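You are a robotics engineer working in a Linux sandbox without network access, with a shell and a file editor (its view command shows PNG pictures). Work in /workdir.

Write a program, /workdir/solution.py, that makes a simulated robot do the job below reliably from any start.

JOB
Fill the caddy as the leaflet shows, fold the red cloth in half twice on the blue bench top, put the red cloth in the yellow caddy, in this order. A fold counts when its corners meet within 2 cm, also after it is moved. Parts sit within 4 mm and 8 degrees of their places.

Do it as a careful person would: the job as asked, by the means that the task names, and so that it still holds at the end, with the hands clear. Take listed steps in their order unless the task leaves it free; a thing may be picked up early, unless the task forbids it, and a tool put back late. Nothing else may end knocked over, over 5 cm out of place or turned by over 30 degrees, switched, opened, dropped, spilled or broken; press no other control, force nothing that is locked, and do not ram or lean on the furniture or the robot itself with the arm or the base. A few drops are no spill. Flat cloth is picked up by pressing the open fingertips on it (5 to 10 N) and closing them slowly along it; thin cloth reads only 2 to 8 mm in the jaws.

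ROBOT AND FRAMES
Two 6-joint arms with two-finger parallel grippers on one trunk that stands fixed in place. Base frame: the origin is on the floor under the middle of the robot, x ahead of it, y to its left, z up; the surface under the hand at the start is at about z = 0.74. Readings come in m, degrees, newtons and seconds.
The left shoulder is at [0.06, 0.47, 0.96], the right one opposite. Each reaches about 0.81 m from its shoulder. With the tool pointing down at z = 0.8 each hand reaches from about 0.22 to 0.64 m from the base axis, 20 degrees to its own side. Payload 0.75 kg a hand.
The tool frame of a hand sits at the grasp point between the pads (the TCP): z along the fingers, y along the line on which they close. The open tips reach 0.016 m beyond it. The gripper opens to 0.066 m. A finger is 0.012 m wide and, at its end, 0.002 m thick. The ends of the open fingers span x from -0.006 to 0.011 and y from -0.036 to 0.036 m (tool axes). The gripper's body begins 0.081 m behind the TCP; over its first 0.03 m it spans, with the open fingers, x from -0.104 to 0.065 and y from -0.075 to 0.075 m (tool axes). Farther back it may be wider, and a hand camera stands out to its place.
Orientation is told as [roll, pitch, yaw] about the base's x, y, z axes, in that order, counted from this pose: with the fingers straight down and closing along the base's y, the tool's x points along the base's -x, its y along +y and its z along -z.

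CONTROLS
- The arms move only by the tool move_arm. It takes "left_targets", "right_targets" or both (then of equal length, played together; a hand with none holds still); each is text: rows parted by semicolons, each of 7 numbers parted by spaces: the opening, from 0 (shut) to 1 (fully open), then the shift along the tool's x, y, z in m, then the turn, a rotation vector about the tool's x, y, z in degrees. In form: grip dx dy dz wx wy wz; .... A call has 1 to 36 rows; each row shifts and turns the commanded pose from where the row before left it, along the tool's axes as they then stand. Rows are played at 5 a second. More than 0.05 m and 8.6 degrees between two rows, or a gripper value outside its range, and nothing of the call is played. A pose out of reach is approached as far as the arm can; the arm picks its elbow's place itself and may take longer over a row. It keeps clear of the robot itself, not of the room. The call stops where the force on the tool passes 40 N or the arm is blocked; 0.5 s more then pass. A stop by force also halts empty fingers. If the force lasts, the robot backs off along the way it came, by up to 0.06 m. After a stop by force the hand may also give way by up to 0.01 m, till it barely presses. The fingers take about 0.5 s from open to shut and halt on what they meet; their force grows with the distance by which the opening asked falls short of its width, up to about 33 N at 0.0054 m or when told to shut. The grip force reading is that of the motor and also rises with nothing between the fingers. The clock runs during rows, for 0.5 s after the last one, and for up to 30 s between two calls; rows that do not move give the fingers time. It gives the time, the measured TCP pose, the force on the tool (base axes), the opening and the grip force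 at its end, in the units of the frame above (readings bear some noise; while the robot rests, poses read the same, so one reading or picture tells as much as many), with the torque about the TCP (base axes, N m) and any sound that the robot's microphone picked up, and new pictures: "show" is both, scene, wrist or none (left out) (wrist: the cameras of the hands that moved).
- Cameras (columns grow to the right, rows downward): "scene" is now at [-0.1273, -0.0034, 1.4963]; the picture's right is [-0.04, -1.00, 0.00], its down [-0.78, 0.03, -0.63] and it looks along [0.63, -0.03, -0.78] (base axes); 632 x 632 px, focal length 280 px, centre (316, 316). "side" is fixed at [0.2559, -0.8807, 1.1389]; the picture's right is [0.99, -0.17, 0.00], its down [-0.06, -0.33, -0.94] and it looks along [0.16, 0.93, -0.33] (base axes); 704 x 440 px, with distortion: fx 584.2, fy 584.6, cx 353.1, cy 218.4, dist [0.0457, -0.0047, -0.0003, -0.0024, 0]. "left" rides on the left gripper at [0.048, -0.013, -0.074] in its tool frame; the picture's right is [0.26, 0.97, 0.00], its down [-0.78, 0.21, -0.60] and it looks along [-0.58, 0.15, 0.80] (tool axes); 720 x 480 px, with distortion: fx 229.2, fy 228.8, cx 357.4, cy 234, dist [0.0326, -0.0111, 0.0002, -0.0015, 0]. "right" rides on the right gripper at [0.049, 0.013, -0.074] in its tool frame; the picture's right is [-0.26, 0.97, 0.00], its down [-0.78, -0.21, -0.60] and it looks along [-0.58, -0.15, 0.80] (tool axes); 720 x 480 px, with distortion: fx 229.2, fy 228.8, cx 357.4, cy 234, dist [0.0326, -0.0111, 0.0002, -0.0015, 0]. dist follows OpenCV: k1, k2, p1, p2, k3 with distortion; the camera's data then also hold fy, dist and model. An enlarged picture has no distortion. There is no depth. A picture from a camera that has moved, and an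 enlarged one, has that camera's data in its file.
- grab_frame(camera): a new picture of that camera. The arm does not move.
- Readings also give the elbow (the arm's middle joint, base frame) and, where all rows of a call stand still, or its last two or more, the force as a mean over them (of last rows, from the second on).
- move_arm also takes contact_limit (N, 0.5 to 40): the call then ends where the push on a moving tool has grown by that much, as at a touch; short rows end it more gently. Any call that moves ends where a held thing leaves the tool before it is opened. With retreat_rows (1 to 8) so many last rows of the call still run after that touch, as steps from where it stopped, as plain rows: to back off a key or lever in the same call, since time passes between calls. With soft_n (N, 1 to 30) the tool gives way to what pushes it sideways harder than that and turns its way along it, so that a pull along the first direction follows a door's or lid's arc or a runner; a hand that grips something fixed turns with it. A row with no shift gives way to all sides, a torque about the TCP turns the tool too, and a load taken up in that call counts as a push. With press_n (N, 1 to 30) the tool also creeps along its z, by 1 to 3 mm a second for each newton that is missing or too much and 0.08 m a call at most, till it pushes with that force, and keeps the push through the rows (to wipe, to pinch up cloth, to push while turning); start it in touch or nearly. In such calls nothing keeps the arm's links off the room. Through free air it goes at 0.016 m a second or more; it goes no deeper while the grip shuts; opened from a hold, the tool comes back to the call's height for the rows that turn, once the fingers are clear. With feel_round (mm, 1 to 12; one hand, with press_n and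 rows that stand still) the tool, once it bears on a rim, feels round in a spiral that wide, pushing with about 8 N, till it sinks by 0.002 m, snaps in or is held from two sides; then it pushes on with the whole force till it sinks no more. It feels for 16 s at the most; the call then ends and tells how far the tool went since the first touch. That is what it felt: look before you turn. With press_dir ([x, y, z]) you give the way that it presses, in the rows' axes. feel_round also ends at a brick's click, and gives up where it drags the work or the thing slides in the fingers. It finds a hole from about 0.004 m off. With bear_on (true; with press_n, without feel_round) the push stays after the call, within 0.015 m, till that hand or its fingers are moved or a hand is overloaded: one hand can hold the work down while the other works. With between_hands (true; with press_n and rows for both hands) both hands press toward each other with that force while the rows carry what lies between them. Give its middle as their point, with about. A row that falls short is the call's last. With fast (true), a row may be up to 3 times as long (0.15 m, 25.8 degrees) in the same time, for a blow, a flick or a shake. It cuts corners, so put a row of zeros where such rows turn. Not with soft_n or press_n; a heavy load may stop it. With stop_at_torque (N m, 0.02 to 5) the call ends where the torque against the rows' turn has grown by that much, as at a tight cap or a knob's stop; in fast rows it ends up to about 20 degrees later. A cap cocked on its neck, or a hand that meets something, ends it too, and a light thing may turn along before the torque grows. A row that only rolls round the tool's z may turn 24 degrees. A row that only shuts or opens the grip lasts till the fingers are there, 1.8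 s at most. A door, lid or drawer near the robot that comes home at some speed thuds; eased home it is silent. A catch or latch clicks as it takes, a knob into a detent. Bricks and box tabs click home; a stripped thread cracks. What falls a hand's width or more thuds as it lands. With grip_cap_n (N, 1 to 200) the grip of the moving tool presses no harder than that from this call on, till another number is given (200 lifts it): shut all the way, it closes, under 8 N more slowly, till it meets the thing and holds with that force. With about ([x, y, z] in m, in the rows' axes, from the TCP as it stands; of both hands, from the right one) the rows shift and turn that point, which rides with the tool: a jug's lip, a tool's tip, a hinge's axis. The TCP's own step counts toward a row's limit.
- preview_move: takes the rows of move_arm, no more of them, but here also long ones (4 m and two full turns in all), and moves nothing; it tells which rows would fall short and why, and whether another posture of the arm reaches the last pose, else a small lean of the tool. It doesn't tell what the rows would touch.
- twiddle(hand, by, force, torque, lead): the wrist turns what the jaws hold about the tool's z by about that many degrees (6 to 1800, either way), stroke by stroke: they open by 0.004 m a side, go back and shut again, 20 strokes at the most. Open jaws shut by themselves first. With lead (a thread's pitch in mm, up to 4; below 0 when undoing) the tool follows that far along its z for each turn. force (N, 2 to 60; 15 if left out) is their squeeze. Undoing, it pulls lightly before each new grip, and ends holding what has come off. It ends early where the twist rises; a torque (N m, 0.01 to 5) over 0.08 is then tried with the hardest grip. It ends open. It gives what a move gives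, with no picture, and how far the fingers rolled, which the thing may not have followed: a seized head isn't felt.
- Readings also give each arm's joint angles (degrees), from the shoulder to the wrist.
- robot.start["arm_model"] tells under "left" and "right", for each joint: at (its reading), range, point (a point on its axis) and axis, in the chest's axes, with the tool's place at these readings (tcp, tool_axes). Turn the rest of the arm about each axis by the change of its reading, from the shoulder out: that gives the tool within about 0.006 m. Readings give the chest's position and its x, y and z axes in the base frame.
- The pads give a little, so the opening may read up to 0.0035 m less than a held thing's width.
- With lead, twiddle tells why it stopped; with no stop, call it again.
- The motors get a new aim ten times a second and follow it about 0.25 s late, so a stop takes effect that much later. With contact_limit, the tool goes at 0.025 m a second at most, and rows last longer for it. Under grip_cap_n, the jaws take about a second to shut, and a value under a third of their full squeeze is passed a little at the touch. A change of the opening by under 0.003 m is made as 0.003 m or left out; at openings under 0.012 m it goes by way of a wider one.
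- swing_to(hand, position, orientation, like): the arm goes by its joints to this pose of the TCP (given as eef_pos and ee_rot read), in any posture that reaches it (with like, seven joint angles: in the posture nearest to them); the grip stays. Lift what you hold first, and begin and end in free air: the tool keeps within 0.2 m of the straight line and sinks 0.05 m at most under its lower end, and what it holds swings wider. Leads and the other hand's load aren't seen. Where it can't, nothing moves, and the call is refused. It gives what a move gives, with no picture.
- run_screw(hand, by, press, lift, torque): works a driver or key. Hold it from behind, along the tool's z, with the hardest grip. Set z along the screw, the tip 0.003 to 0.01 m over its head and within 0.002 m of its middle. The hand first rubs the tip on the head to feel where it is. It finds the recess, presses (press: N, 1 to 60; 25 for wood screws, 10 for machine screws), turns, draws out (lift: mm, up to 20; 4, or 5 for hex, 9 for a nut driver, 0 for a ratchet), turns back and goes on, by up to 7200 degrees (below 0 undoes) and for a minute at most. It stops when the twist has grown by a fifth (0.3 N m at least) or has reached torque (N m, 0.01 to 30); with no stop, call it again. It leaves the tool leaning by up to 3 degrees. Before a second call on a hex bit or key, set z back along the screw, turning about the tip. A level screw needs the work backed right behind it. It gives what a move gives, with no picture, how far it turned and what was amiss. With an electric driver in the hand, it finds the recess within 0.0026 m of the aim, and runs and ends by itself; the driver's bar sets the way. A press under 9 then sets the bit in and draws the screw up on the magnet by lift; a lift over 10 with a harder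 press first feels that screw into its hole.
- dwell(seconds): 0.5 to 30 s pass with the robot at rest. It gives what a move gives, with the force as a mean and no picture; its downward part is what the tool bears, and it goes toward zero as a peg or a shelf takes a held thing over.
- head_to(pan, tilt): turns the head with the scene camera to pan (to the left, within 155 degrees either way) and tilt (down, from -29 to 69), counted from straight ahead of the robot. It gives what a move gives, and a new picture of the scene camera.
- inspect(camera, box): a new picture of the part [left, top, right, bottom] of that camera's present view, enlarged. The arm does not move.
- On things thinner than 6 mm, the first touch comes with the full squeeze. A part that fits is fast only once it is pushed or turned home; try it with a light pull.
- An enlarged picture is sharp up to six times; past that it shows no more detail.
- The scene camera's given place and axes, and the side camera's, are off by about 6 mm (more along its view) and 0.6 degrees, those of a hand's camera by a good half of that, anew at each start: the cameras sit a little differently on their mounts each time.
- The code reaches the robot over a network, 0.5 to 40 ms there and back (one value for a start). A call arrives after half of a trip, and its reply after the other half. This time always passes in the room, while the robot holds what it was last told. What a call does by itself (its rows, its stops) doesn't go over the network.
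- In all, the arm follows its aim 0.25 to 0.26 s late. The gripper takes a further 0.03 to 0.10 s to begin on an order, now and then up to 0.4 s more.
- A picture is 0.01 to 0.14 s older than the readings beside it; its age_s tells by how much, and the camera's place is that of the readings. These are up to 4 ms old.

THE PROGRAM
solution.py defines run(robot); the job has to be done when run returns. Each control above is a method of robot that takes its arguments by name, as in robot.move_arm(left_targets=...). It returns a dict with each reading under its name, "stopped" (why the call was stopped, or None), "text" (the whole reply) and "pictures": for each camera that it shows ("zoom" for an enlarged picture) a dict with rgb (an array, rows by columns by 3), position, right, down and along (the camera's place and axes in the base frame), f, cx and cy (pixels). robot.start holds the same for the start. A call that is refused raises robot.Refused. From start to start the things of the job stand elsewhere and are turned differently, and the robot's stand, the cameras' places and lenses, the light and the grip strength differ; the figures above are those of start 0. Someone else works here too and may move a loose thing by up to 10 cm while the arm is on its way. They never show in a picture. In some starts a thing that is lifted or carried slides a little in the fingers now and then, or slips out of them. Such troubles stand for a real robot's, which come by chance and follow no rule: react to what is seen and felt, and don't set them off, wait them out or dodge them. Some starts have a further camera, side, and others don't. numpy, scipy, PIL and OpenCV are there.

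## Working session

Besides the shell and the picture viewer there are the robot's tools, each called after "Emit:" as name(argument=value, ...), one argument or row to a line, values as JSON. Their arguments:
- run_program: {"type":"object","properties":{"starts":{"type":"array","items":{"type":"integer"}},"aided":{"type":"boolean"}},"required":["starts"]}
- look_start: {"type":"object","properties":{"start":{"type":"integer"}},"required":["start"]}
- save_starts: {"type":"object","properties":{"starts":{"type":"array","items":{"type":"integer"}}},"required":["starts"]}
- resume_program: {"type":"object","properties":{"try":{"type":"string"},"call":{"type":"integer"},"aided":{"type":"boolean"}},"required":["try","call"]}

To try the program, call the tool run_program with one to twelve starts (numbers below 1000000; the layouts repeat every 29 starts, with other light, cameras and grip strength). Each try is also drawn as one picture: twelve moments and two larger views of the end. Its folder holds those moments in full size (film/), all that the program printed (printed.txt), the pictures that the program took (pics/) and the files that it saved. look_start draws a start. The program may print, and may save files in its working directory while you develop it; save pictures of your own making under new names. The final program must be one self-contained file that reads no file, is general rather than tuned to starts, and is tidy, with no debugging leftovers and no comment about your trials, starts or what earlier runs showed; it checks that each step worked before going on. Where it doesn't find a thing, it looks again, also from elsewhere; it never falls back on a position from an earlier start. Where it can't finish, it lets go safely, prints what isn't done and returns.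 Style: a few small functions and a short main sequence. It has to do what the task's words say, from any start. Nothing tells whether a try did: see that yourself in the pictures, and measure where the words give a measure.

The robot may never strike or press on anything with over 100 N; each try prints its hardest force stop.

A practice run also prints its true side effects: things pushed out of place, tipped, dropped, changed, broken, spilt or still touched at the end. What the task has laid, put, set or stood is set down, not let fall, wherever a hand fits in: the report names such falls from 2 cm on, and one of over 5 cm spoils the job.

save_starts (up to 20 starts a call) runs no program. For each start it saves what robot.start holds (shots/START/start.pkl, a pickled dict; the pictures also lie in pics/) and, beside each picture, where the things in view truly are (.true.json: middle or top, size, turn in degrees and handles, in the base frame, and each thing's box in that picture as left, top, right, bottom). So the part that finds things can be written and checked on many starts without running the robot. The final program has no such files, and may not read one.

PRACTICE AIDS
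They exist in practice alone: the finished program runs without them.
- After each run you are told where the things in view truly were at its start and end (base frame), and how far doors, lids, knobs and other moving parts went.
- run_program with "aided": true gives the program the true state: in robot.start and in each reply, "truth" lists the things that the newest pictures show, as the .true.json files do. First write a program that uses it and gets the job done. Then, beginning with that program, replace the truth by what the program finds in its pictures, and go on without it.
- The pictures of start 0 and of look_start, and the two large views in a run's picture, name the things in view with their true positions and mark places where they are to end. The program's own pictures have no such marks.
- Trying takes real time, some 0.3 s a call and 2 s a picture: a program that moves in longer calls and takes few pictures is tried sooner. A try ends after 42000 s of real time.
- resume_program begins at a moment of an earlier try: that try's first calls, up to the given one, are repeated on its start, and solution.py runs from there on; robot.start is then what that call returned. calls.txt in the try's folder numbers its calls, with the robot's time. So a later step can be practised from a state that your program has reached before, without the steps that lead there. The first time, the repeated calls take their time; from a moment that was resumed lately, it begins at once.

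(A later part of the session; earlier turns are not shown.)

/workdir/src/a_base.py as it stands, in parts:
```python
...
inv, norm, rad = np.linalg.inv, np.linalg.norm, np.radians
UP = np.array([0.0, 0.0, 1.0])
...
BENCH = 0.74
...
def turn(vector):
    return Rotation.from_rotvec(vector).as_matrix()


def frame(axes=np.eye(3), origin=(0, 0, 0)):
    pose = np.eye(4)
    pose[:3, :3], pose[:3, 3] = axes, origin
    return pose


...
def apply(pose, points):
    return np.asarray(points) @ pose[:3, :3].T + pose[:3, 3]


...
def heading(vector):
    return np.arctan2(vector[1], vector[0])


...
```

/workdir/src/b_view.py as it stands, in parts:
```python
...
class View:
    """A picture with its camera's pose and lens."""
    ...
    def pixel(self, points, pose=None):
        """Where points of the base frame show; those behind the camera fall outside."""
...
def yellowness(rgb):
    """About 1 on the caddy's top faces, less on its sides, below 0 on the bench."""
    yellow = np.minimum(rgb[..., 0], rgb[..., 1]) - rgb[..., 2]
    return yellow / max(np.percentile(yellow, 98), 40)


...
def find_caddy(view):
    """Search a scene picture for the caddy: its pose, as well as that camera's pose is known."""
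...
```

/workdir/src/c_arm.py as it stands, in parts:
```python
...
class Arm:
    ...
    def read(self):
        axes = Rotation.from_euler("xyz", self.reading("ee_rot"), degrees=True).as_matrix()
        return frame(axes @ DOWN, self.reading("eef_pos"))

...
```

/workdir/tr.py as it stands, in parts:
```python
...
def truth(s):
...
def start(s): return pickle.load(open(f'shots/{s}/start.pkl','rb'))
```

```bash
cd /workdir && cat mk.sh && cat src/a_base.py src/b_view.py
```

```text
#!/bin/bash
cd /workdir; cat src/a_base.py src/b_view.py src/c_arm.py $(for f in "$@"; do echo src/$f.py; done) > solution.py; python3 -m py_compile solution.py; date
"""Fill the sampling caddy, fold the cloth twice and lay it in the caddy.

Poses are 4 x 4 matrices in the base frame; lengths are in metres.
"""
import itertools

import cv2
import numpy as np
from scipy.spatial.transform import Rotation

inv, norm, rad = np.linalg.inv, np.linalg.norm, np.radians
UP = np.array([0.0, 0.0, 1.0])
DOWN = np.diag([-1.0, 1.0, -1.0])   # the tool's axes with the fingers straight down
BENCH = 0.74
RIM = 0.034                         # height of the caddy's block of holes
FLOOR = 0.005                       # height of the caddy's floor
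HOLES = {                           # x, y and radius in the caddy's frame, as the leaflet shows
    "red": (0.1, -0.099, 0.0185), "green": (0.1, -0.052, 0.0185),
    "blue": (0.1, -0.005, 0.0185), "purple": (0.1, 0.042, 0.0185),
    "spirit": (0.1, 0.079, 0.0134), "thermometer": (0.0825, 0.109, 0.0077),
    "marker": (0.1175, 0.109, 0.0077)}


class Trouble(Exception):
    """A step did not work."""


# ---------------------------------------------------------------- geometry

def turn(vector):
    return Rotation.from_rotvec(vector).as_matrix()


def frame(axes=np.eye(3), origin=(0, 0, 0)):
    pose = np.eye(4)
    pose[:3, :3], pose[:3, 3] = axes, origin
    return pose


def nudge(step):
    """The pose of a shift and a rotation vector."""
    return frame(turn(step[3:6]), step[:3])


def twist(pose):
    return np.r_[pose[:3, 3], Rotation.from_matrix(pose[:3, :3]).as_rotvec()]


def apply(pose, points):
    return np.asarray(points) @ pose[:3, :3].T + pose[:3, 3]


def shifted(pose, by):
    return frame(pose[:3, :3], pose[:3, 3] + by)


def gap(start, goal):
    """Shift and rotation vector from one pose to another, in base axes."""
    return np.r_[(goal - start)[:3, 3], twist(goal @ inv(start))[3:]]


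def blend(start, goal, share):
    step = gap(start, goal) * share
    return frame(turn(step[3:]) @ start[:3, :3], start[:3, 3] + step[:3])


def unit(vector):
    return vector / (norm(vector, axis=-1, keepdims=True) + 1e-12)


def heading(vector):
    return np.arctan2(vector[1], vector[0])


def along(angle):
    return np.array([np.cos(angle), np.sin(angle), 0.0])


def tool_pose(point, yaw, tilt=0.0):
    """The fingers lean from straight down toward `yaw` and close level, across it."""
    return frame(turn(UP * yaw) @ turn([0, -tilt, 0]) @ DOWN, point)


def slopes(function, at):
    """The value of a function and its Jacobian."""
    value = function(at)
    return value, np.stack([(function(at + 1e-5 * e) - value) / 1e-5 for e in np.eye(len(at))], 1)


# ---------------------------------------------------------------- pictures

class View:
    """A picture with its camera's pose and lens."""

    def __init__(self, picture):
        axes = np.c_[picture["right"], picture["down"], picture["along"]]
        self.rgb = cv2.GaussianBlur(picture["rgb"].astype(np.float32), (0, 0), 0.8)
        self.told = frame(Rotation.from_matrix(axes).as_matrix(), picture["position"])
        self.pose = self.told
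        self.focal = np.array([picture["f"], picture.get("fy", picture["f"])])
        self.centre = np.array([picture["cx"], picture["cy"]]) - 0.5
        self.dist = np.array(picture.get("dist", np.zeros(5)), float)

    def pixel(self, points, pose=None):
        """Where points of the base frame show; those behind the camera fall outside."""
        local = apply(inv(self.pose if pose is None else pose), points)
        x, y = (np.clip(local[..., i] / np.maximum(local[..., 2], 1e-4), -2.2, 2.2) for i in (0, 1))
        k1, k2, p1, p2, k3 = self.dist
        r = np.minimum(x * x + y * y, 4)
        return self.centre + self.focal * np.stack(
            [x * k + 2 * p1 * x * y + p2 * (r + 2 * x * x), y * k + p1 * (r + 2 * y * y) + 2 * p2 * x * y], -1)

    def on_plane(self, pixel, height):
        """The point at a given height that shows at a pixel of an undistorted picture."""
        ray = self.pose[:3, :3] @ np.r_[(pixel - self.centre) / self.focal, 1]
        return self.pose[:3, 3] + ray * (height - self.pose[2, 3]) / ray[2]

    def box(self, points):
        """The part of the picture that holds the points."""
        pixels, size = self.pixel(points), np.array(self.rgb.shape[1::-1])
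        low, high = np.clip(pixels.min(0), 0, size), np.clip(pixels.max(0), 0, size)
        half = size / 2 * np.clip(((high - low) / size).max(), 1 / 6, 1)
        middle = np.clip((low + high) / 2, half, size - half)
        return [int(round(v)) for v in np.r_[middle - half, middle + half]]


def sample(image, pixels):
    pixels = pixels.astype(np.float32)
    return cv2.remap(image, pixels[..., 0], pixels[..., 1], cv2.INTER_LINEAR, borderValue=(np.nan,) * 4)


def yellowness(rgb):
    """About 1 on the caddy's top faces, less on its sides, below 0 on the bench."""
    yellow = np.minimum(rgb[..., 0], rgb[..., 1]) - rgb[..., 2]
    return yellow / max(np.percentile(yellow, 98), 40)


def middles(ends):
    """Middle and outward normal of short edges given by the pixels of their two ends."""
    return ends.mean(0), unit((ends[1] - ends[0])[..., ::-1] * [-1, 1])


def fit_edges(project, strength, spread, reaches):
    """Fit a model's edges to a picture.

    project(x) gives the edges' ends in pixels, strength(pixels) the step across them along
    rows of pixels; spread is the prior's deviation of x. Gives x, its information matrix and
    which edges were met.
    """
    x, prior = np.zeros(len(spread)), np.diag(1 / np.square(spread))
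    for reach in reaches:
        middle, normal = middles(project(x))
        steps = np.arange(-reach - 2, reach + 2.1, 0.5)
        step = np.nan_to_num(strength(middle[:, None] + steps[:, None] * normal[:, None]))
        steps, rows = steps[2:-2], np.arange(len(middle))
        best = np.argmax((step * np.exp(-0.5 * (steps / reach) ** 2))[:, 1:-1], 1) + 1
        before, peak, after = (step[rows, best + i] for i in (-1, 0, 1))
        seen = (peak > 1) & (peak >= before) & (peak >= after)
        fine = 0.25 * np.clip((before - after) / np.minimum(before - 2 * peak + after, -1e-6), -2, 2)
        found = middle + (steps[best] + fine)[:, None] * normal
        for scale in reach / np.array([3, 3, 5, 5]):
            miss, slope = slopes(lambda y: ((project(y).mean(0) - found) * normal).sum(1), x)
            weight = seen / (2 * scale * (1 + (miss / scale) ** 2)) ** 2
            information = slope.T @ (slope * weight[:, None])
            x = x - np.linalg.solve(information + prior, slope.T @ (weight * miss) + prior @ x)
    return x, information, seen & (np.abs(miss) < reaches[-1] / 3)


# ---------------------------------------------------------------- the caddy

def caddy_edges():
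    """Short edges round the caddy's top faces, which lie to their left."""
    block = [(0.07, -0.124), (0.13, -0.124), (0.13, 0.124), (0.07, 0.124), (0.07, -0.124)]
    wall = [(0.06, 0.124), (-0.13, 0.124), (-0.13, -0.124), (0.06, -0.124)]
    points, ways = [], []
    for corners, height in ((block, RIM), (wall, 0.0255)):
        for a, b in itertools.pairwise(np.c_[corners, [height] * len(corners)]):
            count = int(norm(b - a) / 0.007)
            points += [a + (b - a) * (i + 0.5) / count for i in range(count)]
            ways += [unit(b - a)] * count
    for (x, y, radius), angle in itertools.product(HOLES.values(), rad(np.arange(0, 360, 15))):
        points.append([x, y, RIM] + along(angle) * (0.0227 if radius > 0.015 else radius))
        ways.append(along(angle - np.pi / 2))
    return np.array(points) + 0.0005 * np.array([-1, 1])[:, None, None] * ways


CADDY_EDGES = caddy_edges()


def best_overlap(view, poses):
    """Of many poses of the caddy, the one whose edges lie best on the picture's."""
    score = np.clip(2 * yellowness(view.rgb) - 0.4, -0.4, 0.6) * (view.rgb.max(2) > 60)
    score = cv2.GaussianBlur(score.astype(np.float32), (0, 0), 2)
    points = np.einsum("kij,snj->skni", poses[:, :3, :3], CADDY_EDGES[:, ::2]) + poses[:, None, :3, 3]
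    middle, normal = middles(view.pixel(points))
    return poses[np.argmax(np.nansum(sample(score, middle - 3 * normal) - sample(score, middle + 3 * normal), 1))]


def fit_caddy(view, caddy, spread=(0.01, 0.04), reaches=(14, 8, 5, 3, 3)):
    """The camera pose from which the caddy looks as it does, its information, and the edges met."""
    yellow, edges = yellowness(view.rgb), apply(caddy, CADDY_EDGES)

    def strength(pixels):
        rows = sample(yellow, pixels)
        return (rows[:, :-4] - rows[:, 4:]) / 0.12 * (rows[:, 2:-2] > 0.3)

    x, information, met = fit_edges(lambda x: view.pixel(edges, view.pose @ nudge(x)),
                                    strength, np.repeat(spread, 3), reaches)
    return view.pose @ nudge(x), information, met


def find_caddy(view):
    """Search a scene picture for the caddy: its pose, as well as that camera's pose is known."""
    mask = cv2.morphologyEx((yellowness(view.rgb) > 0.3).astype(np.uint8), cv2.MORPH_CLOSE, np.ones((5, 5)))
    outline = max(cv2.findContours(mask, cv2.RETR_EXTERNAL, cv2.CHAIN_APPROX_SIMPLE)[0], key=cv2.contourArea)
    ground = np.array([view.on_plane(p, BENCH + 0.02)[:2] for p in cv2.convexHull(outline)[:, 0]])
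    middle, _, angle = cv2.minAreaRect(ground.astype(np.float32) * 1000)
    shifts = np.arange(-0.018, 0.019, 0.003)
    return best_overlap(view, np.array([
        frame(axes, (middle[0] / 1000 + dx, middle[1] / 1000 + dy, BENCH))
        for axes in turn(rad(angle + np.add.outer([0, 90, 180, 270], [-3, -1.5, 0, 1.5, 3])).reshape(-1, 1) * UP)
        for dx in shifts for dy in shifts]))


def levelled(pose):
    """The same pose, flat on the bench."""
    return frame(turn(UP * heading(pose[:, 0])), (pose[0, 3], pose[1, 3], BENCH))
```

```bash
cd /workdir && cat src/c_arm.py
```

```text
# ---------------------------------------------------------------- the arms

JOINTS = [0, 1, 3, 4, 5, 6]
STRETCH = 0.588                     # the wrist's greatest working distance from the shoulder
WRIST = 0.2                         # from the wrist to the TCP


class Arm:
    """One arm. It learns how the true hand differs from the readings and makes up for friction."""

    def __init__(self, cell, side):
        self.cell, self.side = cell, side
        model, chest = cell.reply["arm_model"][side], np.array(cell.reply["chest position"])
        self.pivots = np.array(model["point"])[JOINTS] + chest
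        self.axes = unit(np.array(model["axis"])[JOINTS])
        self.zero = rad(model["at"])[JOINTS]
        self.limits = rad(model["range"])[JOINTS]
        self.rest = frame(Rotation.from_matrix(np.transpose(model["tool_axes"])).as_matrix(), model["tcp"] + chest)
        self.shoulder = self.pivots[1]
        self.aim = self.read()
        self.mount = inv(self.aim) @ View(cell.reply["pictures"][side]).told
        # Errors: six joint offsets, the camera's mount, and the arm's place in the scene camera's frame.
        self.errors = np.zeros(16)
        self.doubt = np.diag(np.square([0.01, 0.012, 0.02, 0.04, 0.03, 0.04, 0.003, 0.003, 0.004,
                                        0.006, 0.006, 0.006, 0.008, 0.008, 0.002, 0.01]))
        self.leaning = np.zeros(6)  # the way each joint moved last
        self.grip = 1.0

    def reading(self, name):
        return self.cell.reply[f"{self.side}_{name}"]

    def read(self):
        axes = Rotation.from_euler("xyz", self.reading("ee_rot"), degrees=True).as_matrix()
        return frame(axes @ DOWN, self.reading("eef_pos"))

    def chain(self, angles):
        """The tool's pose at these joint angles, and its Jacobian."""
        pose, pivots, axes = np.eye(4), [], []
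        for pivot, axis, spin in zip(self.pivots, self.axes, turn(self.axes * (angles - self.zero)[:, None])):
            pivots.append(apply(pose, pivot))
            axes.append(pose[:3, :3] @ axis)
            pose = pose @ frame(spin, pivot - spin @ pivot)
        pose = pose @ self.rest
        return pose, np.c_[np.cross(axes, pose[:3, 3] - pivots), axes].T

    def solve(self, goal, angles):
        """Joint angles near the given ones that reach the goal."""
        for _ in range(40):
            pose, jacobian = self.chain(angles)
            miss = gap(pose, goal)
            if norm(miss) < 2e-5:
                return angles
            step = np.linalg.solve(jacobian.T @ jacobian + 1e-6 * np.eye(6), jacobian.T @ miss)
            angles = angles + step * min(1, 0.3 / norm(step))
        raise Trouble(f"the {self.side} hand can't reach {goal[:3, 3].round(2)}")

    def angles(self):
        return self.solve(self.read(), rad(self.reading("joint angles"))[JOINTS])

    def stand(self, errors):
        return frame(turn(UP * errors[15]), errors[12:15] + self.shoulder) @ frame(origin=-self.shoulder)

    def hand(self, angles=None, errors=None):
        """The true pose of the tool."""
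        errors = self.errors if errors is None else errors
        return self.stand(errors) @ self.chain((self.angles() if angles is None else angles) + errors[:6])[0]

    def eye(self, angles=None, errors=None):
        """The true pose of the hand's camera."""
        return self.hand(angles, errors) @ self.mount @ nudge((self.errors if errors is None else errors)[6:12])

    def motors(self, goal, near):
        """The joint readings at which the tool truly is at the goal."""
        return self.solve(inv(self.stand(self.errors)) @ goal, near + self.errors[:6]) - self.errors[:6]

    def learn(self, angles, eye, information):
        """Update the errors from a measured camera pose (a Kalman step)."""
        miss, slope = slopes(lambda e: twist(inv(eye) @ self.eye(angles, e)), self.errors)
        noise = inv(information + np.eye(6)) + np.diag(np.repeat([0.0008, 0.0025], 3) ** 2)
        gain = self.doubt @ slope.T @ inv(slope @ self.doubt @ slope.T + noise)
        self.errors = self.errors - gain @ miss
        self.doubt = self.doubt - gain @ slope @ self.doubt + np.diag([1e-6] * 6 + [0] * 10)

    def lag(self, angles, leaning):
        """How far the joints rest from their aims, by weight and by friction."""
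        lever = norm(self.chain(angles)[0][:2, 3] - self.shoulder[:2]) - 0.05 * abs(np.sin(angles[[1, 2, 4]].sum()))
        sag = np.array([0, 2.8 * lever, 0.35, 0, 0, 0])
        return rad(sag - leaning * np.array([0.13, 0.15 + 1.8 * lever, 0.55, 0.2, 0.3, 0.25]))

    def bearing(self, point):
        return heading(point - self.shoulder)

    def reaches(self, pose, stretch=STRETCH):
        return norm(pose[:3, 3] - WRIST * pose[:3, 2] - self.shoulder) <= stretch

    def least_tilt(self, point):
        """The least lean from straight down with which the tool reaches a point (inf: it can't)."""
        return next((tilt for tilt in rad(np.arange(0, 71, 2))
                     if self.reaches(tool_pose(point, self.bearing(point), tilt))), np.inf)

    def aims(self, path):
        """The poses to command so that the tool truly follows a path."""
        angles = self.angles()
        bias = angles - self.solve(self.aim, angles) - self.lag(angles, self.leaning)
        aims = []
        for pose in path:
            ahead = self.motors(pose, angles)
            self.leaning = np.where(np.abs(ahead - angles) > rad(0.04), np.sign(ahead - angles), self.leaning)
            angles = ahead
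            aims.append(self.chain(angles - self.lag(angles, self.leaning) - bias)[0])
        return aims

    def move(self, *goals, **options):
        return self.cell.move({self: goals}, **options)

    def settle(self, goal, within=0.002, tries=4):
        for _ in range(tries):
            if norm(gap(self.hand(), goal) * np.repeat([1, 0.1], 3)) < within:
                break
            self.move(goal)

    def jaws(self, *openings, **options):
        """Work the fingers, one row for each opening, while the tool stays."""
        return self.cell.play({self: [(self.aim, opening) for opening in openings]}, **options)

    def swing(self, goal):
        """Go through free air to a pose, by the joints; this also tells the arm's aim anew."""
        side = 1 if self.side == "left" else -1
        bearing = self.bearing(goal[:3, 3])
        spin = (bearing - heading(goal[:3, 1]) + 1.5 * np.pi) % (2 * np.pi) - np.pi
        before = self.angles()
        angles = self.motors(goal, np.array([-side * bearing, 0.4, 1.3, 0, 1.2, -side * spin]))
        self.leaning = np.sign(angles - before)
        aim = self.chain(angles - self.lag(angles, self.leaning))[0]
        euler = Rotation.from_matrix(aim[:3, :3] @ DOWN).as_euler("xyz", degrees=True)
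        self.cell.call("swing_to", hand=self.side, position=aim[:3, 3].tolist(), orientation=euler.tolist(),
                       like=np.insert(np.degrees(angles), 2, 0).tolist())
        self.aim = aim

    def park(self):
        side = 1 if self.side == "left" else -1
        self.swing(tool_pose((0.27, 0.62 * side, 1.08), rad(35 * side)))

    def look(self, points=None):
        """A picture of the hand's camera, enlarged on the points if any are given."""
        view = self.cell.picture(self.side, self.eye(), points)
        view.pose = self.eye()
        return view

    def sight(self, points=None):
        """Measure the camera's pose on the caddy and learn from it."""
        view, caddy = self.look(points), self.cell.caddy
        if self.doubt[3:6, 3:6].trace() > 1e-3:
            spins = turn(rad(list(itertools.product(range(-8, 9), range(-8, 9), range(-6, 7, 2)))))
            seen = best_overlap(view, np.array([view.pose @ frame(s) @ inv(view.pose) @ caddy for s in spins]))
            view.pose = caddy @ inv(seen) @ view.pose
        view.pose, information, met = fit_caddy(view, caddy)
        if met.sum() < 60:
            return None
        self.learn(self.angles(), view.pose, information)
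        return view


class Cell:
    """The robot and what it knows of the bench."""

    def __init__(self, robot):
        self.robot, self.reply = robot, robot.start
        self.lenses = {name: View(picture) for name, picture in robot.start["pictures"].items()}
        self.left, self.right = self.arms = [Arm(self, side) for side in ("left", "right")]
        self.scene_error = np.eye(4)
        self.caddy = None

    def call(self, control, **arguments):
        reply = getattr(self.robot, control)(**arguments)
        if "left_eef_pos" in reply:
            self.reply = reply
        return reply

    def picture(self, camera, pose, points):
        if points is None:
            return View(self.call("grab_frame", camera=camera)["pictures"][camera])
        self.lenses[camera].pose = pose
        return View(self.call("inspect", camera=camera, box=self.lenses[camera].box(points))["pictures"]["zoom"])

    def scene(self, points=None):
        """A picture of the scene camera, enlarged on the points if any are given."""
        view = self.picture("scene", self.scene_error @ self.lenses["scene"].told, points)
        view.pose = self.scene_error @ view.told
        return view

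    def play(self, rows, **options):
        """Command each arm's list of (pose, opening). Tells why the call was stopped, if it was."""
        aims, texts = {arm: arm.aim for arm in rows}, {arm: [] for arm in rows}
        for row in zip(*rows.values()):
            steps = [gap(aims[arm], pose) for arm, (pose, _) in zip(rows, row)]
            parts = 1 + int(max(max(norm(step[:3]) / 0.049, norm(step[3:]) / rad(8.4)) for step in steps))
            for arm, (pose, opening) in zip(rows, row):
                poses = [blend(aims[arm], pose, i / parts) for i in range(parts + 1)]
                for a, b in itertools.pairwise(poses):
                    step = twist(inv(a) @ b) * np.repeat([1, 180 / np.pi], 3)
                    texts[arm].append((" ".join(f"{v:.5f}" for v in [opening, *step]), b, opening))
                aims[arm] = pose
        for first in range(0, len(texts[arm]), 36):
            batch = {arm: text[first:first + 36] for arm, text in texts.items()}
            reply = self.call("move_arm", **options,
                              **{f"{arm.side}_targets": ";".join(r[0] for r in text) for arm, text in batch.items()})
            for arm, text in batch.items():
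                line = (text[-1][1] - arm.aim)[:3, 3]
                _, arm.aim, arm.grip = text[-1]
                if reply["stopped"] or "press_n" in options:
                    line = unit(line) if reply["stopped"] else UP
                    arm.aim = shifted(arm.aim, line * (line @ (arm.read() - arm.aim)[:3, 3]))
            if reply["stopped"]:
                return reply["stopped"]

    def move(self, goals, step=0.035, **options):
        """Take arms together along straight lines through their lists of true poses."""
        paths, starts = {arm: [] for arm in goals}, [arm.hand() for arm in goals]
        for ends in zip(*goals.values()):
            steps = [gap(a, b) for a, b in zip(starts, ends)]
            parts = 1 + int(max(max(norm(s[:3]) / step, norm(s[3:]) / rad(7)) for s in steps))
            for arm, a, b in zip(goals, starts, ends):
                paths[arm] += [blend(a, b, (i + 1) / parts) for i in range(parts)]
            starts = ends
        return self.play({arm: [(aim, arm.grip) for aim in arm.aims(path)] for arm, path in paths.items()}, **options)


def caddy_corners(caddy, margin=0.0):
    return apply(caddy, list(itertools.product((-0.13 - margin, 0.13 + margin), (-0.124 - margin, 0.124 + margin), (0, RIM))))


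def survey(cell):
    """Find the caddy, and level the scene camera on it."""
    for arm in cell.arms:
        arm.park()
    cell.lenses["scene"] = wide = View(cell.call("head_to", pan=0, tilt=50)["pictures"]["scene"])
    view = cell.scene(caddy_corners(find_caddy(wide), 0.03))
    caddy = find_caddy(view)
    pose, _, met = fit_caddy(view, caddy, (0.02, 0.03))
    seen = view.pose @ inv(pose) @ caddy
    cell.caddy = levelled(seen)
    cell.scene_error = cell.caddy @ inv(seen) @ cell.scene_error


def calibrate(arm):
    """Look at the caddy from several postures to learn the arm's errors."""
    middle = arm.cell.caddy[:3, 3]
    bearing = arm.bearing(middle)
    distance = norm((middle - arm.shoulder)[:2])
    for height, back, swerve, spin in ((0.28, 0.1, 0, 0), (0.2, 0.06, 0.12, -50), (0.2, 0.06, -0.12, 50), (0.24, 0.2, 0, 0)):
        point = arm.shoulder + along(bearing + swerve) * min(distance - back, 0.6 - back)
        point[2] = BENCH + height
        tilt = np.clip(np.arctan2(norm((middle - point)[:2]), height) - rad(30), 0, rad(30))
        pose = tool_pose(point, heading(middle - point), tilt) @ frame(turn(UP * rad(spin)))
        arm.swing(pose)
        arm.sight(caddy_corners(arm.cell.caddy, 0.04) if arm.doubt[3:6, 3:6].trace() < 1e-3 else None)
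```

```bash
cd /workdir && cat src/x_dev.py src/e4.py mont.py tr.py; ls runs
```

```text
import pickle
np.set_printoptions(precision=3,suppress=True,linewidth=170)
TRUTH={}
_call=Cell.call
def _spy(self,control,**a):
    r=_call(self,control,**a)
    for t in r.get('truth') or []: TRUTH[t['name']+('T' if 'top' in t else '')]=t
    return r
Cell.call=_spy
U=np.repeat([1e3,57.3],3)
def say(arm,tag='',goal=None):
    H=arm.hand()
    print(tag,arm.side[0],'t',arm.cell.reply['time_s'],H[:3,3],'' if goal is None else (gap(goal,H)*U).round(1),'F',arm.reading('force'),'gap',arm.reading('finger_gap'),arm.reading('gripper_force'))
def to_scene(cell):
    t=TRUTH['yellow caddy']; return cell.caddy@inv(frame(turn(UP*rad(t['yaw'])),(*t['centre'][:2],BENCH)))
def cloth(cell,tag='',pic=True):
    if pic: cell.scene(np.array([[.15,.55,.74],[.65,-.1,.74],[.65,.55,.9],[.15,-.1,.74]])+[0,cell.caddy[1,3]+.25,0])
    t=TRUTH['red cloth']; c=apply(cell.G,t['own_corners'])
    print(tag,'cloth',(c-[0,0,.74]).__mul__(1000).round().astype(int).tolist(),t['top_z'],t.get('lies_open')); return c
def pinch(arm,g,yaw,tilt=0,op=1.0,n=7,steps=10):
    P=tool_pose(np.r_[g[:2],BENCH+.018],yaw,tilt)
    arm.swing(shifted(P,UP*.1)); arm.jaws(op)
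    arm.move(shifted(P,UP*.015)); arm.settle(shifted(P,UP*.012)); say(arm,'hover',P)
    arm.move(shifted(P,-UP*.02),step=.01,contact_limit=4); say(arm,'touch',P)
    d=list(P[2,:3]*-1)
    arm.jaws(op,op,op,press_n=n,press_dir=d); say(arm,'press',P)
    arm.jaws(*np.linspace(op,0,steps+1)[1:],0,0,press_n=n,press_dir=d,show='wrist'); say(arm,'shut',P)
    return P
def run(robot):
    cell=Cell(robot); survey(cell); cell.G=to_scene(cell); print('gauge',twist(cell.G)*U)
    L=cell.left
    calibrate(L); print(np.degrees(L.errors[:6]),L.errors[6:12]*U,L.errors[12:]*1e3)
    L.park()
    for var in range(5):
        c=cloth(cell); mid=c.mean(0)
        A=(c[0]+c[3])/2; B=(c[1]+c[2])/2; u=unit(B-A); w=unit(c[3]-c[0])
        g,yaw,op=[(c[0]+u*.04+w*.015,heading(u)+np.pi/2,1),(c[3]+u*.035-w*.035,heading(u+w),1),(c[0]+u*.03+w*.03,heading(u+w),.7),(A+u*.04,heading(u)+np.pi/2,.7),(c[3]+u*.02-w*.04,heading(u),1)][var]
        P=pinch(L,g,yaw,op=op)
        L.move(shifted(P,UP*.05),shifted(P,UP*.08+u*.02),step=.015); say(L,'lift'); cloth(cell)
        L.move(shifted(P,UP*.008-u*.01),step=.02); L.jaws(.3,.6,op,op); L.move(shifted(P,UP*.1)); L.park()
    cloth(cell)
import sys,glob,cv2,numpy as np
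# usage: mont.py run pattern cols size [first last]
run,pat,cols,sz=sys.argv[1],sys.argv[2],int(sys.argv[3]),int(sys.argv[4])
fs=sorted(f for p in pat.split(',') for f in glob.glob(f'runs/{run}/pics/*{p}*.png') if '/000_' not in f)
if len(sys.argv)>5: fs=fs[int(sys.argv[5]):int(sys.argv[6])]
ims=[]
for f in fs:
    im=cv2.imread(f); k=sz/im.shape[1]; im=cv2.resize(im,None,fx=k,fy=k,interpolation=cv2.INTER_AREA)
    cv2.putText(im,f.split('/')[-1][:-4],(3,14),0,0.5,(0,255,255),1); ims.append(im)
H=max(i.shape[0] for i in ims); rows=(len(ims)+cols-1)//cols
W=np.zeros((rows*H,cols*sz,3),np.uint8)
for i,im in enumerate(ims): W[(i//cols)*H:(i//cols)*H+im.shape[0],(i%cols)*sz:(i%cols)*sz+im.shape[1]]=im
cv2.imwrite('v/a.png',W); print(len(ims),W.shape)
import json,pickle
def truth(s):
    names={}
    for c in ['scene','side','left','right']:
        try:
            for t in json.load(open(f'shots/{s}/pics/000_{c}.true.json'))['things']:
                k=t['name']+('T' if 'top' in t else '')
                names.setdefault(k,t)
        except Exception as e: pass
    return names
def start(s): return pickle.load(open(f'shots/{s}/start.pkl','rb'))
003_start0
004_start1
004_start13
004_start15
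004_start17
004_start2
004_start21
004_start23
004_start28
004_start3
004_start4
004_start6
004_start8
005_start8
006_start8
007_start13
007_start33
007_start4
```

View /workdir/start0/pics/000_scene.png

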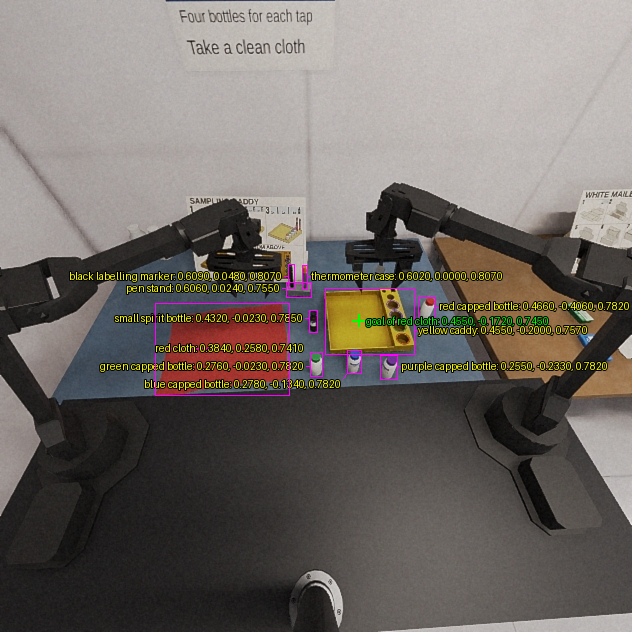

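```bash
cd /workdir && cat > /tmp/t1.py <<'E'
import sys,pickle,glob
sys.path.insert(0,'/workdir')
exec(open('src/a_base.py').read()+open('src/b_view.py').read())
from tr import *
np.set_printoptions(precision=2,suppress=True,linewidth=170)
for s in range(0,40):
    S=start(s); T=truth(s); v=View(S['pictures']['scene'])
    c=np.array(T['yellow caddy']['centre']); yaw=rad(T['yellow caddy']['yaw'])
    C=frame(turn(UP*yaw),(*c[:2],BENCH))
    p=v.pixel(apply(C,[[-.03,0,.005],[-.08,-.05,.005],[0,.05,.005]])).round().astype(int)
    col=np.median([v.rgb[y,x] for x,y in p],0)
    p=v.pixel(np.array([[.6,c[1]-.5,.74],[.5,c[1]-.5,.74],[.7,c[1]-.5,.74]])).round().astype(int)
    w=np.median([v.rgb[y,min(x,631)] for x,y in p],0)
    rc=np.array(T['red cloth']['centre']) if 'centre' in T['red cloth'] else None
    p=v.pixel(np.array([[rc[0]-.08,rc[1],.74]])).round().astype(int)[0]
    f=lambda c:(c[1]-c[2])/(c[0]-c[2]+1e-6)
    print(s,col.round(),'%.2f'%f(col),w.round(),'%.2f'%f(w),v.rgb[p[1],p[0]].round())
E
python3 /tmp/t1.py
```

```text
0 [177. 152.  34.] 0.82 [137. 103.  68.] 0.50 [164.  54.  48.]
1 [235. 215.  71.] 0.88 [195. 157. 116.] 0.52 [216.  89.  86.]
2 [218. 204.  60.] 0.92 [179. 143. 103.] 0.52 [198.  79.  78.]
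3 [223. 205.  56.] 0.89 [169. 130.  89.] 0.52 [205.  79.  73.]
4 [205. 178.  46.] 0.83 [56. 53. 53.] 0.13 [202.  79.  75.]
5 [191. 164.  43.] 0.82 [134. 101.  72.] 0.47 [169.  56.  55.]
6 [205. 192.  60.] 0.91 [169. 133.  97.] 0.50 [187.  69.  66.]
7 [213. 181.  50.] 0.80 [158. 112.  82.] 0.39 [192.  65.  61.]
8 [103.  93.  73.] 0.66 [137. 102.  75.] 0.44 [173.  56.  52.]
9 [199. 165.  41.] 0.79 [150. 112.  79.] 0.46 [189.  61.  59.]
10 [222. 210.  67.] 0.92 [178. 146. 109.] 0.53 [200.  82.  81.]
11 [221. 200.  72.] 0.85 [177. 134.  98.] 0.45 [196.  76.  77.]
12 [214. 184.  46.] 0.82 [158. 119.  82.] 0.48 [191.  61.  56.]
13 [195. 191.  58.] 0.97 [151. 128. 102.] 0.54 [178.  73.  79.]
14 [193. 171.  41.] 0.86 [142. 106.  70.] 0.50 [173.  55.  49.]
15 [194. 179.  49.] 0.89 [139. 107.  79.] 0.47 [166.  56.  57.]
16 [221. 197.  54.] 0.86 [158. 119.  86.] 0.45 [198.  66.  65.]
17 [189. 155.  31.] 0.79 [133.  90.  54.] 0.46 [168.  49.  40.]
18 [234. 208.  52.] 0.86 [188. 139.  93.] 0.49 [212.  74.  67.]
19 [212. 198.  54.] 0.91 [170. 131.  94.] 0.48 [195.  73.  69.]
20 [204. 182.  49.] 0.86 [160. 119.  84.] 0.45 [190.  67.  65.]
21 [214. 197.  61.] 0.89 [169. 131.  89.] 0.53 [193.  72.  65.]
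22 [209. 192.  50.] 0.89 [163. 126.  90.] 0.49 [207.  77.  75.]
23 [215. 192.  49.] 0.86 [177. 133.  90.] 0.49 [201.  73.  68.]
24 [216. 196.  56.] 0.87 [145. 116.  89.] 0.48 [193.  69.  71.]
25 [204. 183.  44.] 0.87 [166. 121.  79.] 0.49 [189.  69.  59.]
26 [205. 189.  55.] 0.89 [159. 121.  91.] 0.44 [178.  65.  67.]
27 [223. 200.  56.] 0.86 [171. 125.  88.] 0.45 [204.  71.  66.]
28 [209. 205.  63.] 0.97 [168. 139. 104.] 0.54 [191.  78.  79.]
29 [217. 200.  64.] 0.89 [173. 134. 106.] 0.42 [202.  77.  82.]
30 [196. 179.  49.] 0.89 [139. 114.  88.] 0.51 [179.  65.  65.]
31 [220. 197.  54.] 0.86 [156. 120.  84.] 0.49 [200.  70.  69.]
32 [222. 205.  60.] 0.89 [174. 135. 103.] 0.45 [203.  75.  77.]
33 [190. 165.  44.] 0.83 [68. 69. 72.] 0.73 [187.  73.  74.]
34 [226. 207.  64.] 0.88 [180. 139. 105.] 0.46 [200.  76.  78.]
35 [216. 201.  65.] 0.91 [176. 145. 111.] 0.53 [196.  78.  79.]
36 [199. 191.  54.] 0.95 [147. 120.  88.] 0.53 [176.  64.  62.]
37 [211. 187.  47.] 0.85 [174. 127.  81.] 0.49 [189.  67.  58.]
38 [202. 176.  43.] 0.83 [159. 116.  78.] 0.47 [188.  62.  58.]
39 [200. 181.  47.] 0.88 [150. 113.  75.] 0.50 [181.  66.  58.]
```

```bash
cd /workdir && python3 - <<'E'
s=open('src/b_view.py').read()
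old=s[s.index('    mask = cv2.morphologyEx((yellowness(view.rgb) > 0.3)'):s.index('    outline = max(')]
new='''    red, green, blue = view.rgb.transpose(2, 0, 1)
    mask = (green - blue > 0.68 * (red - blue)) & (red - blue > 0.45 * red) & (red > 50) & (red > 0.9 * green)
    mask = cv2.morphologyEx(mask.astype(np.uint8), cv2.MORPH_CLOSE, np.ones((5, 5)))
'''
s=s.replace(old,new)
open('src/b_view.py','w').write(s)
E
cat > /tmp/t2.py <<'E'
import sys,pickle,glob
sys.path.insert(0,'/workdir')
exec(open('src/a_base.py').read()+open('src/b_view.py').read())
from tr import *
np.set_printoptions(precision=2,suppress=True,linewidth=170)
for s in (1,2,3,4,6,8,13,15,17,21,23,28):
    d=pickle.load(open(f'runs/004_start{s}/d.pkl','rb')); T=truth(s)
    c=np.array(T['yellow caddy']['centre']); yaw=T['yellow caddy']['yaw']
    out=[]
    for k in ('wide','caddy'):
        v=View(d[k]); C=find_caddy(v)
        out.append(np.r_[(C[:2,3]-c[:2])*1e3,(np.degrees(heading(C[:,0]))-yaw+180)%360-180])
    print(s,*out)
E
python3 /tmp/t2.py
```

```text
1 [-28.26  -7.01 179.78] [-12.89  -7.19  -0.21]
2 [-15.48  -9.67   0.83] [-5.38 -9.05 -0.36]
3 [-10.51 -13.92   0.05] [ -4.02 -13.06   0.08]
4 [ -2.88  10.75 179.6 ] [ 9.25 10.41 -0.31]
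6 [  -2.11   16.78 -179.62] [13.89  5.11  0.53]
8 [-25.63  11.21  -0.28] [-16.56   4.76  -0.33]
13 [-8.4   7.81 -0.03] [3.24 4.62 0.53]
15 [-7.29 -5.27 -1.27] [ 6.72 -8.94 -0.68]
17 [-1.36 -3.11  0.06] [ 0.08 22.66 90.06]
21 [  -5.05    0.88 -178.83] [ 9.76 -4.73  0.27]
23 [-10.23  19.96   0.49] [-0.74 17.18 -0.78]
28 [-23.35 -12.61 179.96] [ -4.69 -13.04  -0.13]
```

```bash
cd /workdir && cat > /tmp/t3.py <<'E'
import sys,pickle,glob
sys.path.insert(0,'/workdir')
exec(open('src/a_base.py').read()+open('src/b_view.py').read())
d=pickle.load(open(f'runs/004_start17/d.pkl','rb'))
v=View(d['caddy'])
red, green, blue = v.rgb.transpose(2, 0, 1)
mask = (green - blue > 0.68 * (red - blue)) & (red - blue > 0.45 * red) & (red > 50) & (red > 0.9 * green)
im=np.hstack([v.rgb,v.rgb*mask[...,None]]).astype(np.uint8)
cv2.imwrite('v/a.png',im[...,::-1])
E
python3 /tmp/t3.py
```

```text
(no output)
```

View /workdir/v/a.png

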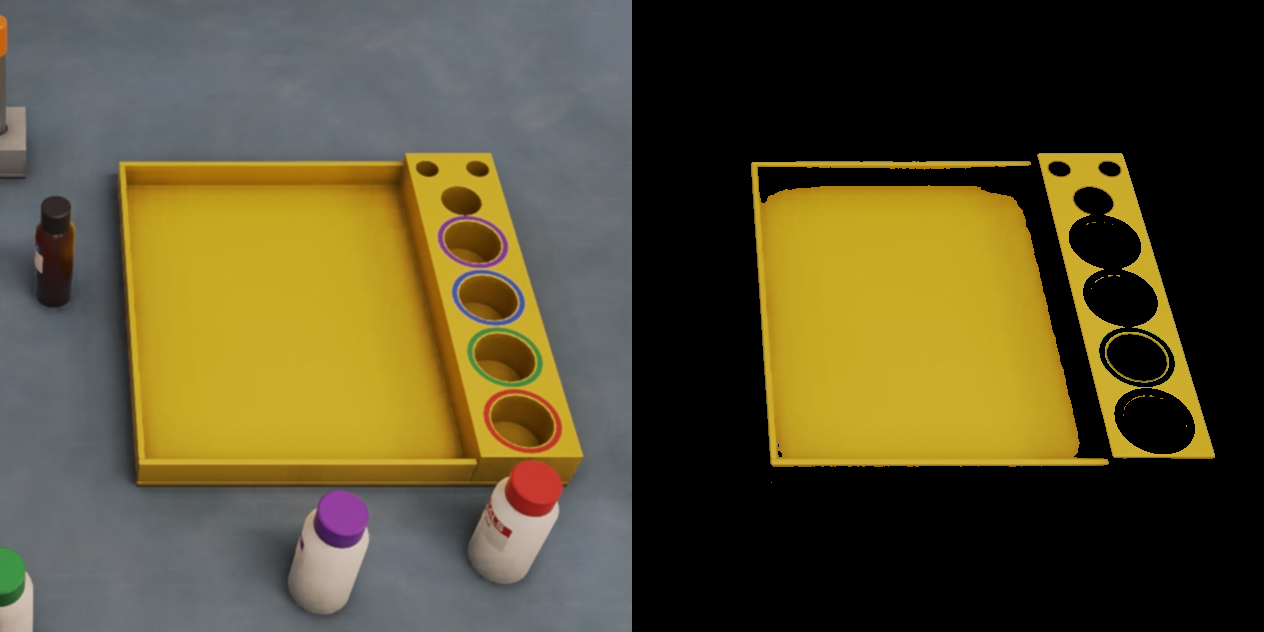

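```bash
cd /workdir && python3 - <<'E'
s=open('src/b_view.py').read()
s=s.replace("mask = (green - blue > 0.68 * (red - blue)) & (red - blue > 0.45 * red) & (red > 50) & (red > 0.9 * green)","mask = (green - blue > 0.42 * red) & (red > 0.9 * green) & (red > 40)")
open('src/b_view.py','w').write(s)
E
python3 /tmp/t2.py && ./mk.sh x_dev e4
```

```text
1 [-27.81  -7.26 179.81] [-12.87  -7.39  -0.21]
2 [-15.91 -10.16   0.69] [-5.43 -9.35 -0.46]
3 [-10.71 -12.05   0.78] [ -3.91 -13.23  -0.04]
4 [ -3.66  10.21 179.04] [ 9.34 10.42 -0.58]
6 [  -1.87   16.76 -179.81] [14.06  5.34  0.55]
8 [-25.09  10.56  -0.23] [-16.45   5.1   -0.26]
13 [-8.4   7.48 -0.03] [3.24 4.68 0.53]
15 [-4.4  -6.92 -1.08] [ 6.79 -8.89 -0.76]
17 [-3.41 -2.85  0.11] [12.06 -9.76  0.06]
21 [  -4.04    0.58 -178.91] [ 9.37 -5.15 -0.  ]
23 [-9.75 19.9   0.48] [-0.3  16.59 -0.64]
28 [ -25.91  -10.09 -179.95] [ -4.65 -13.26  -0.11]
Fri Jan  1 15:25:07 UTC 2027
```

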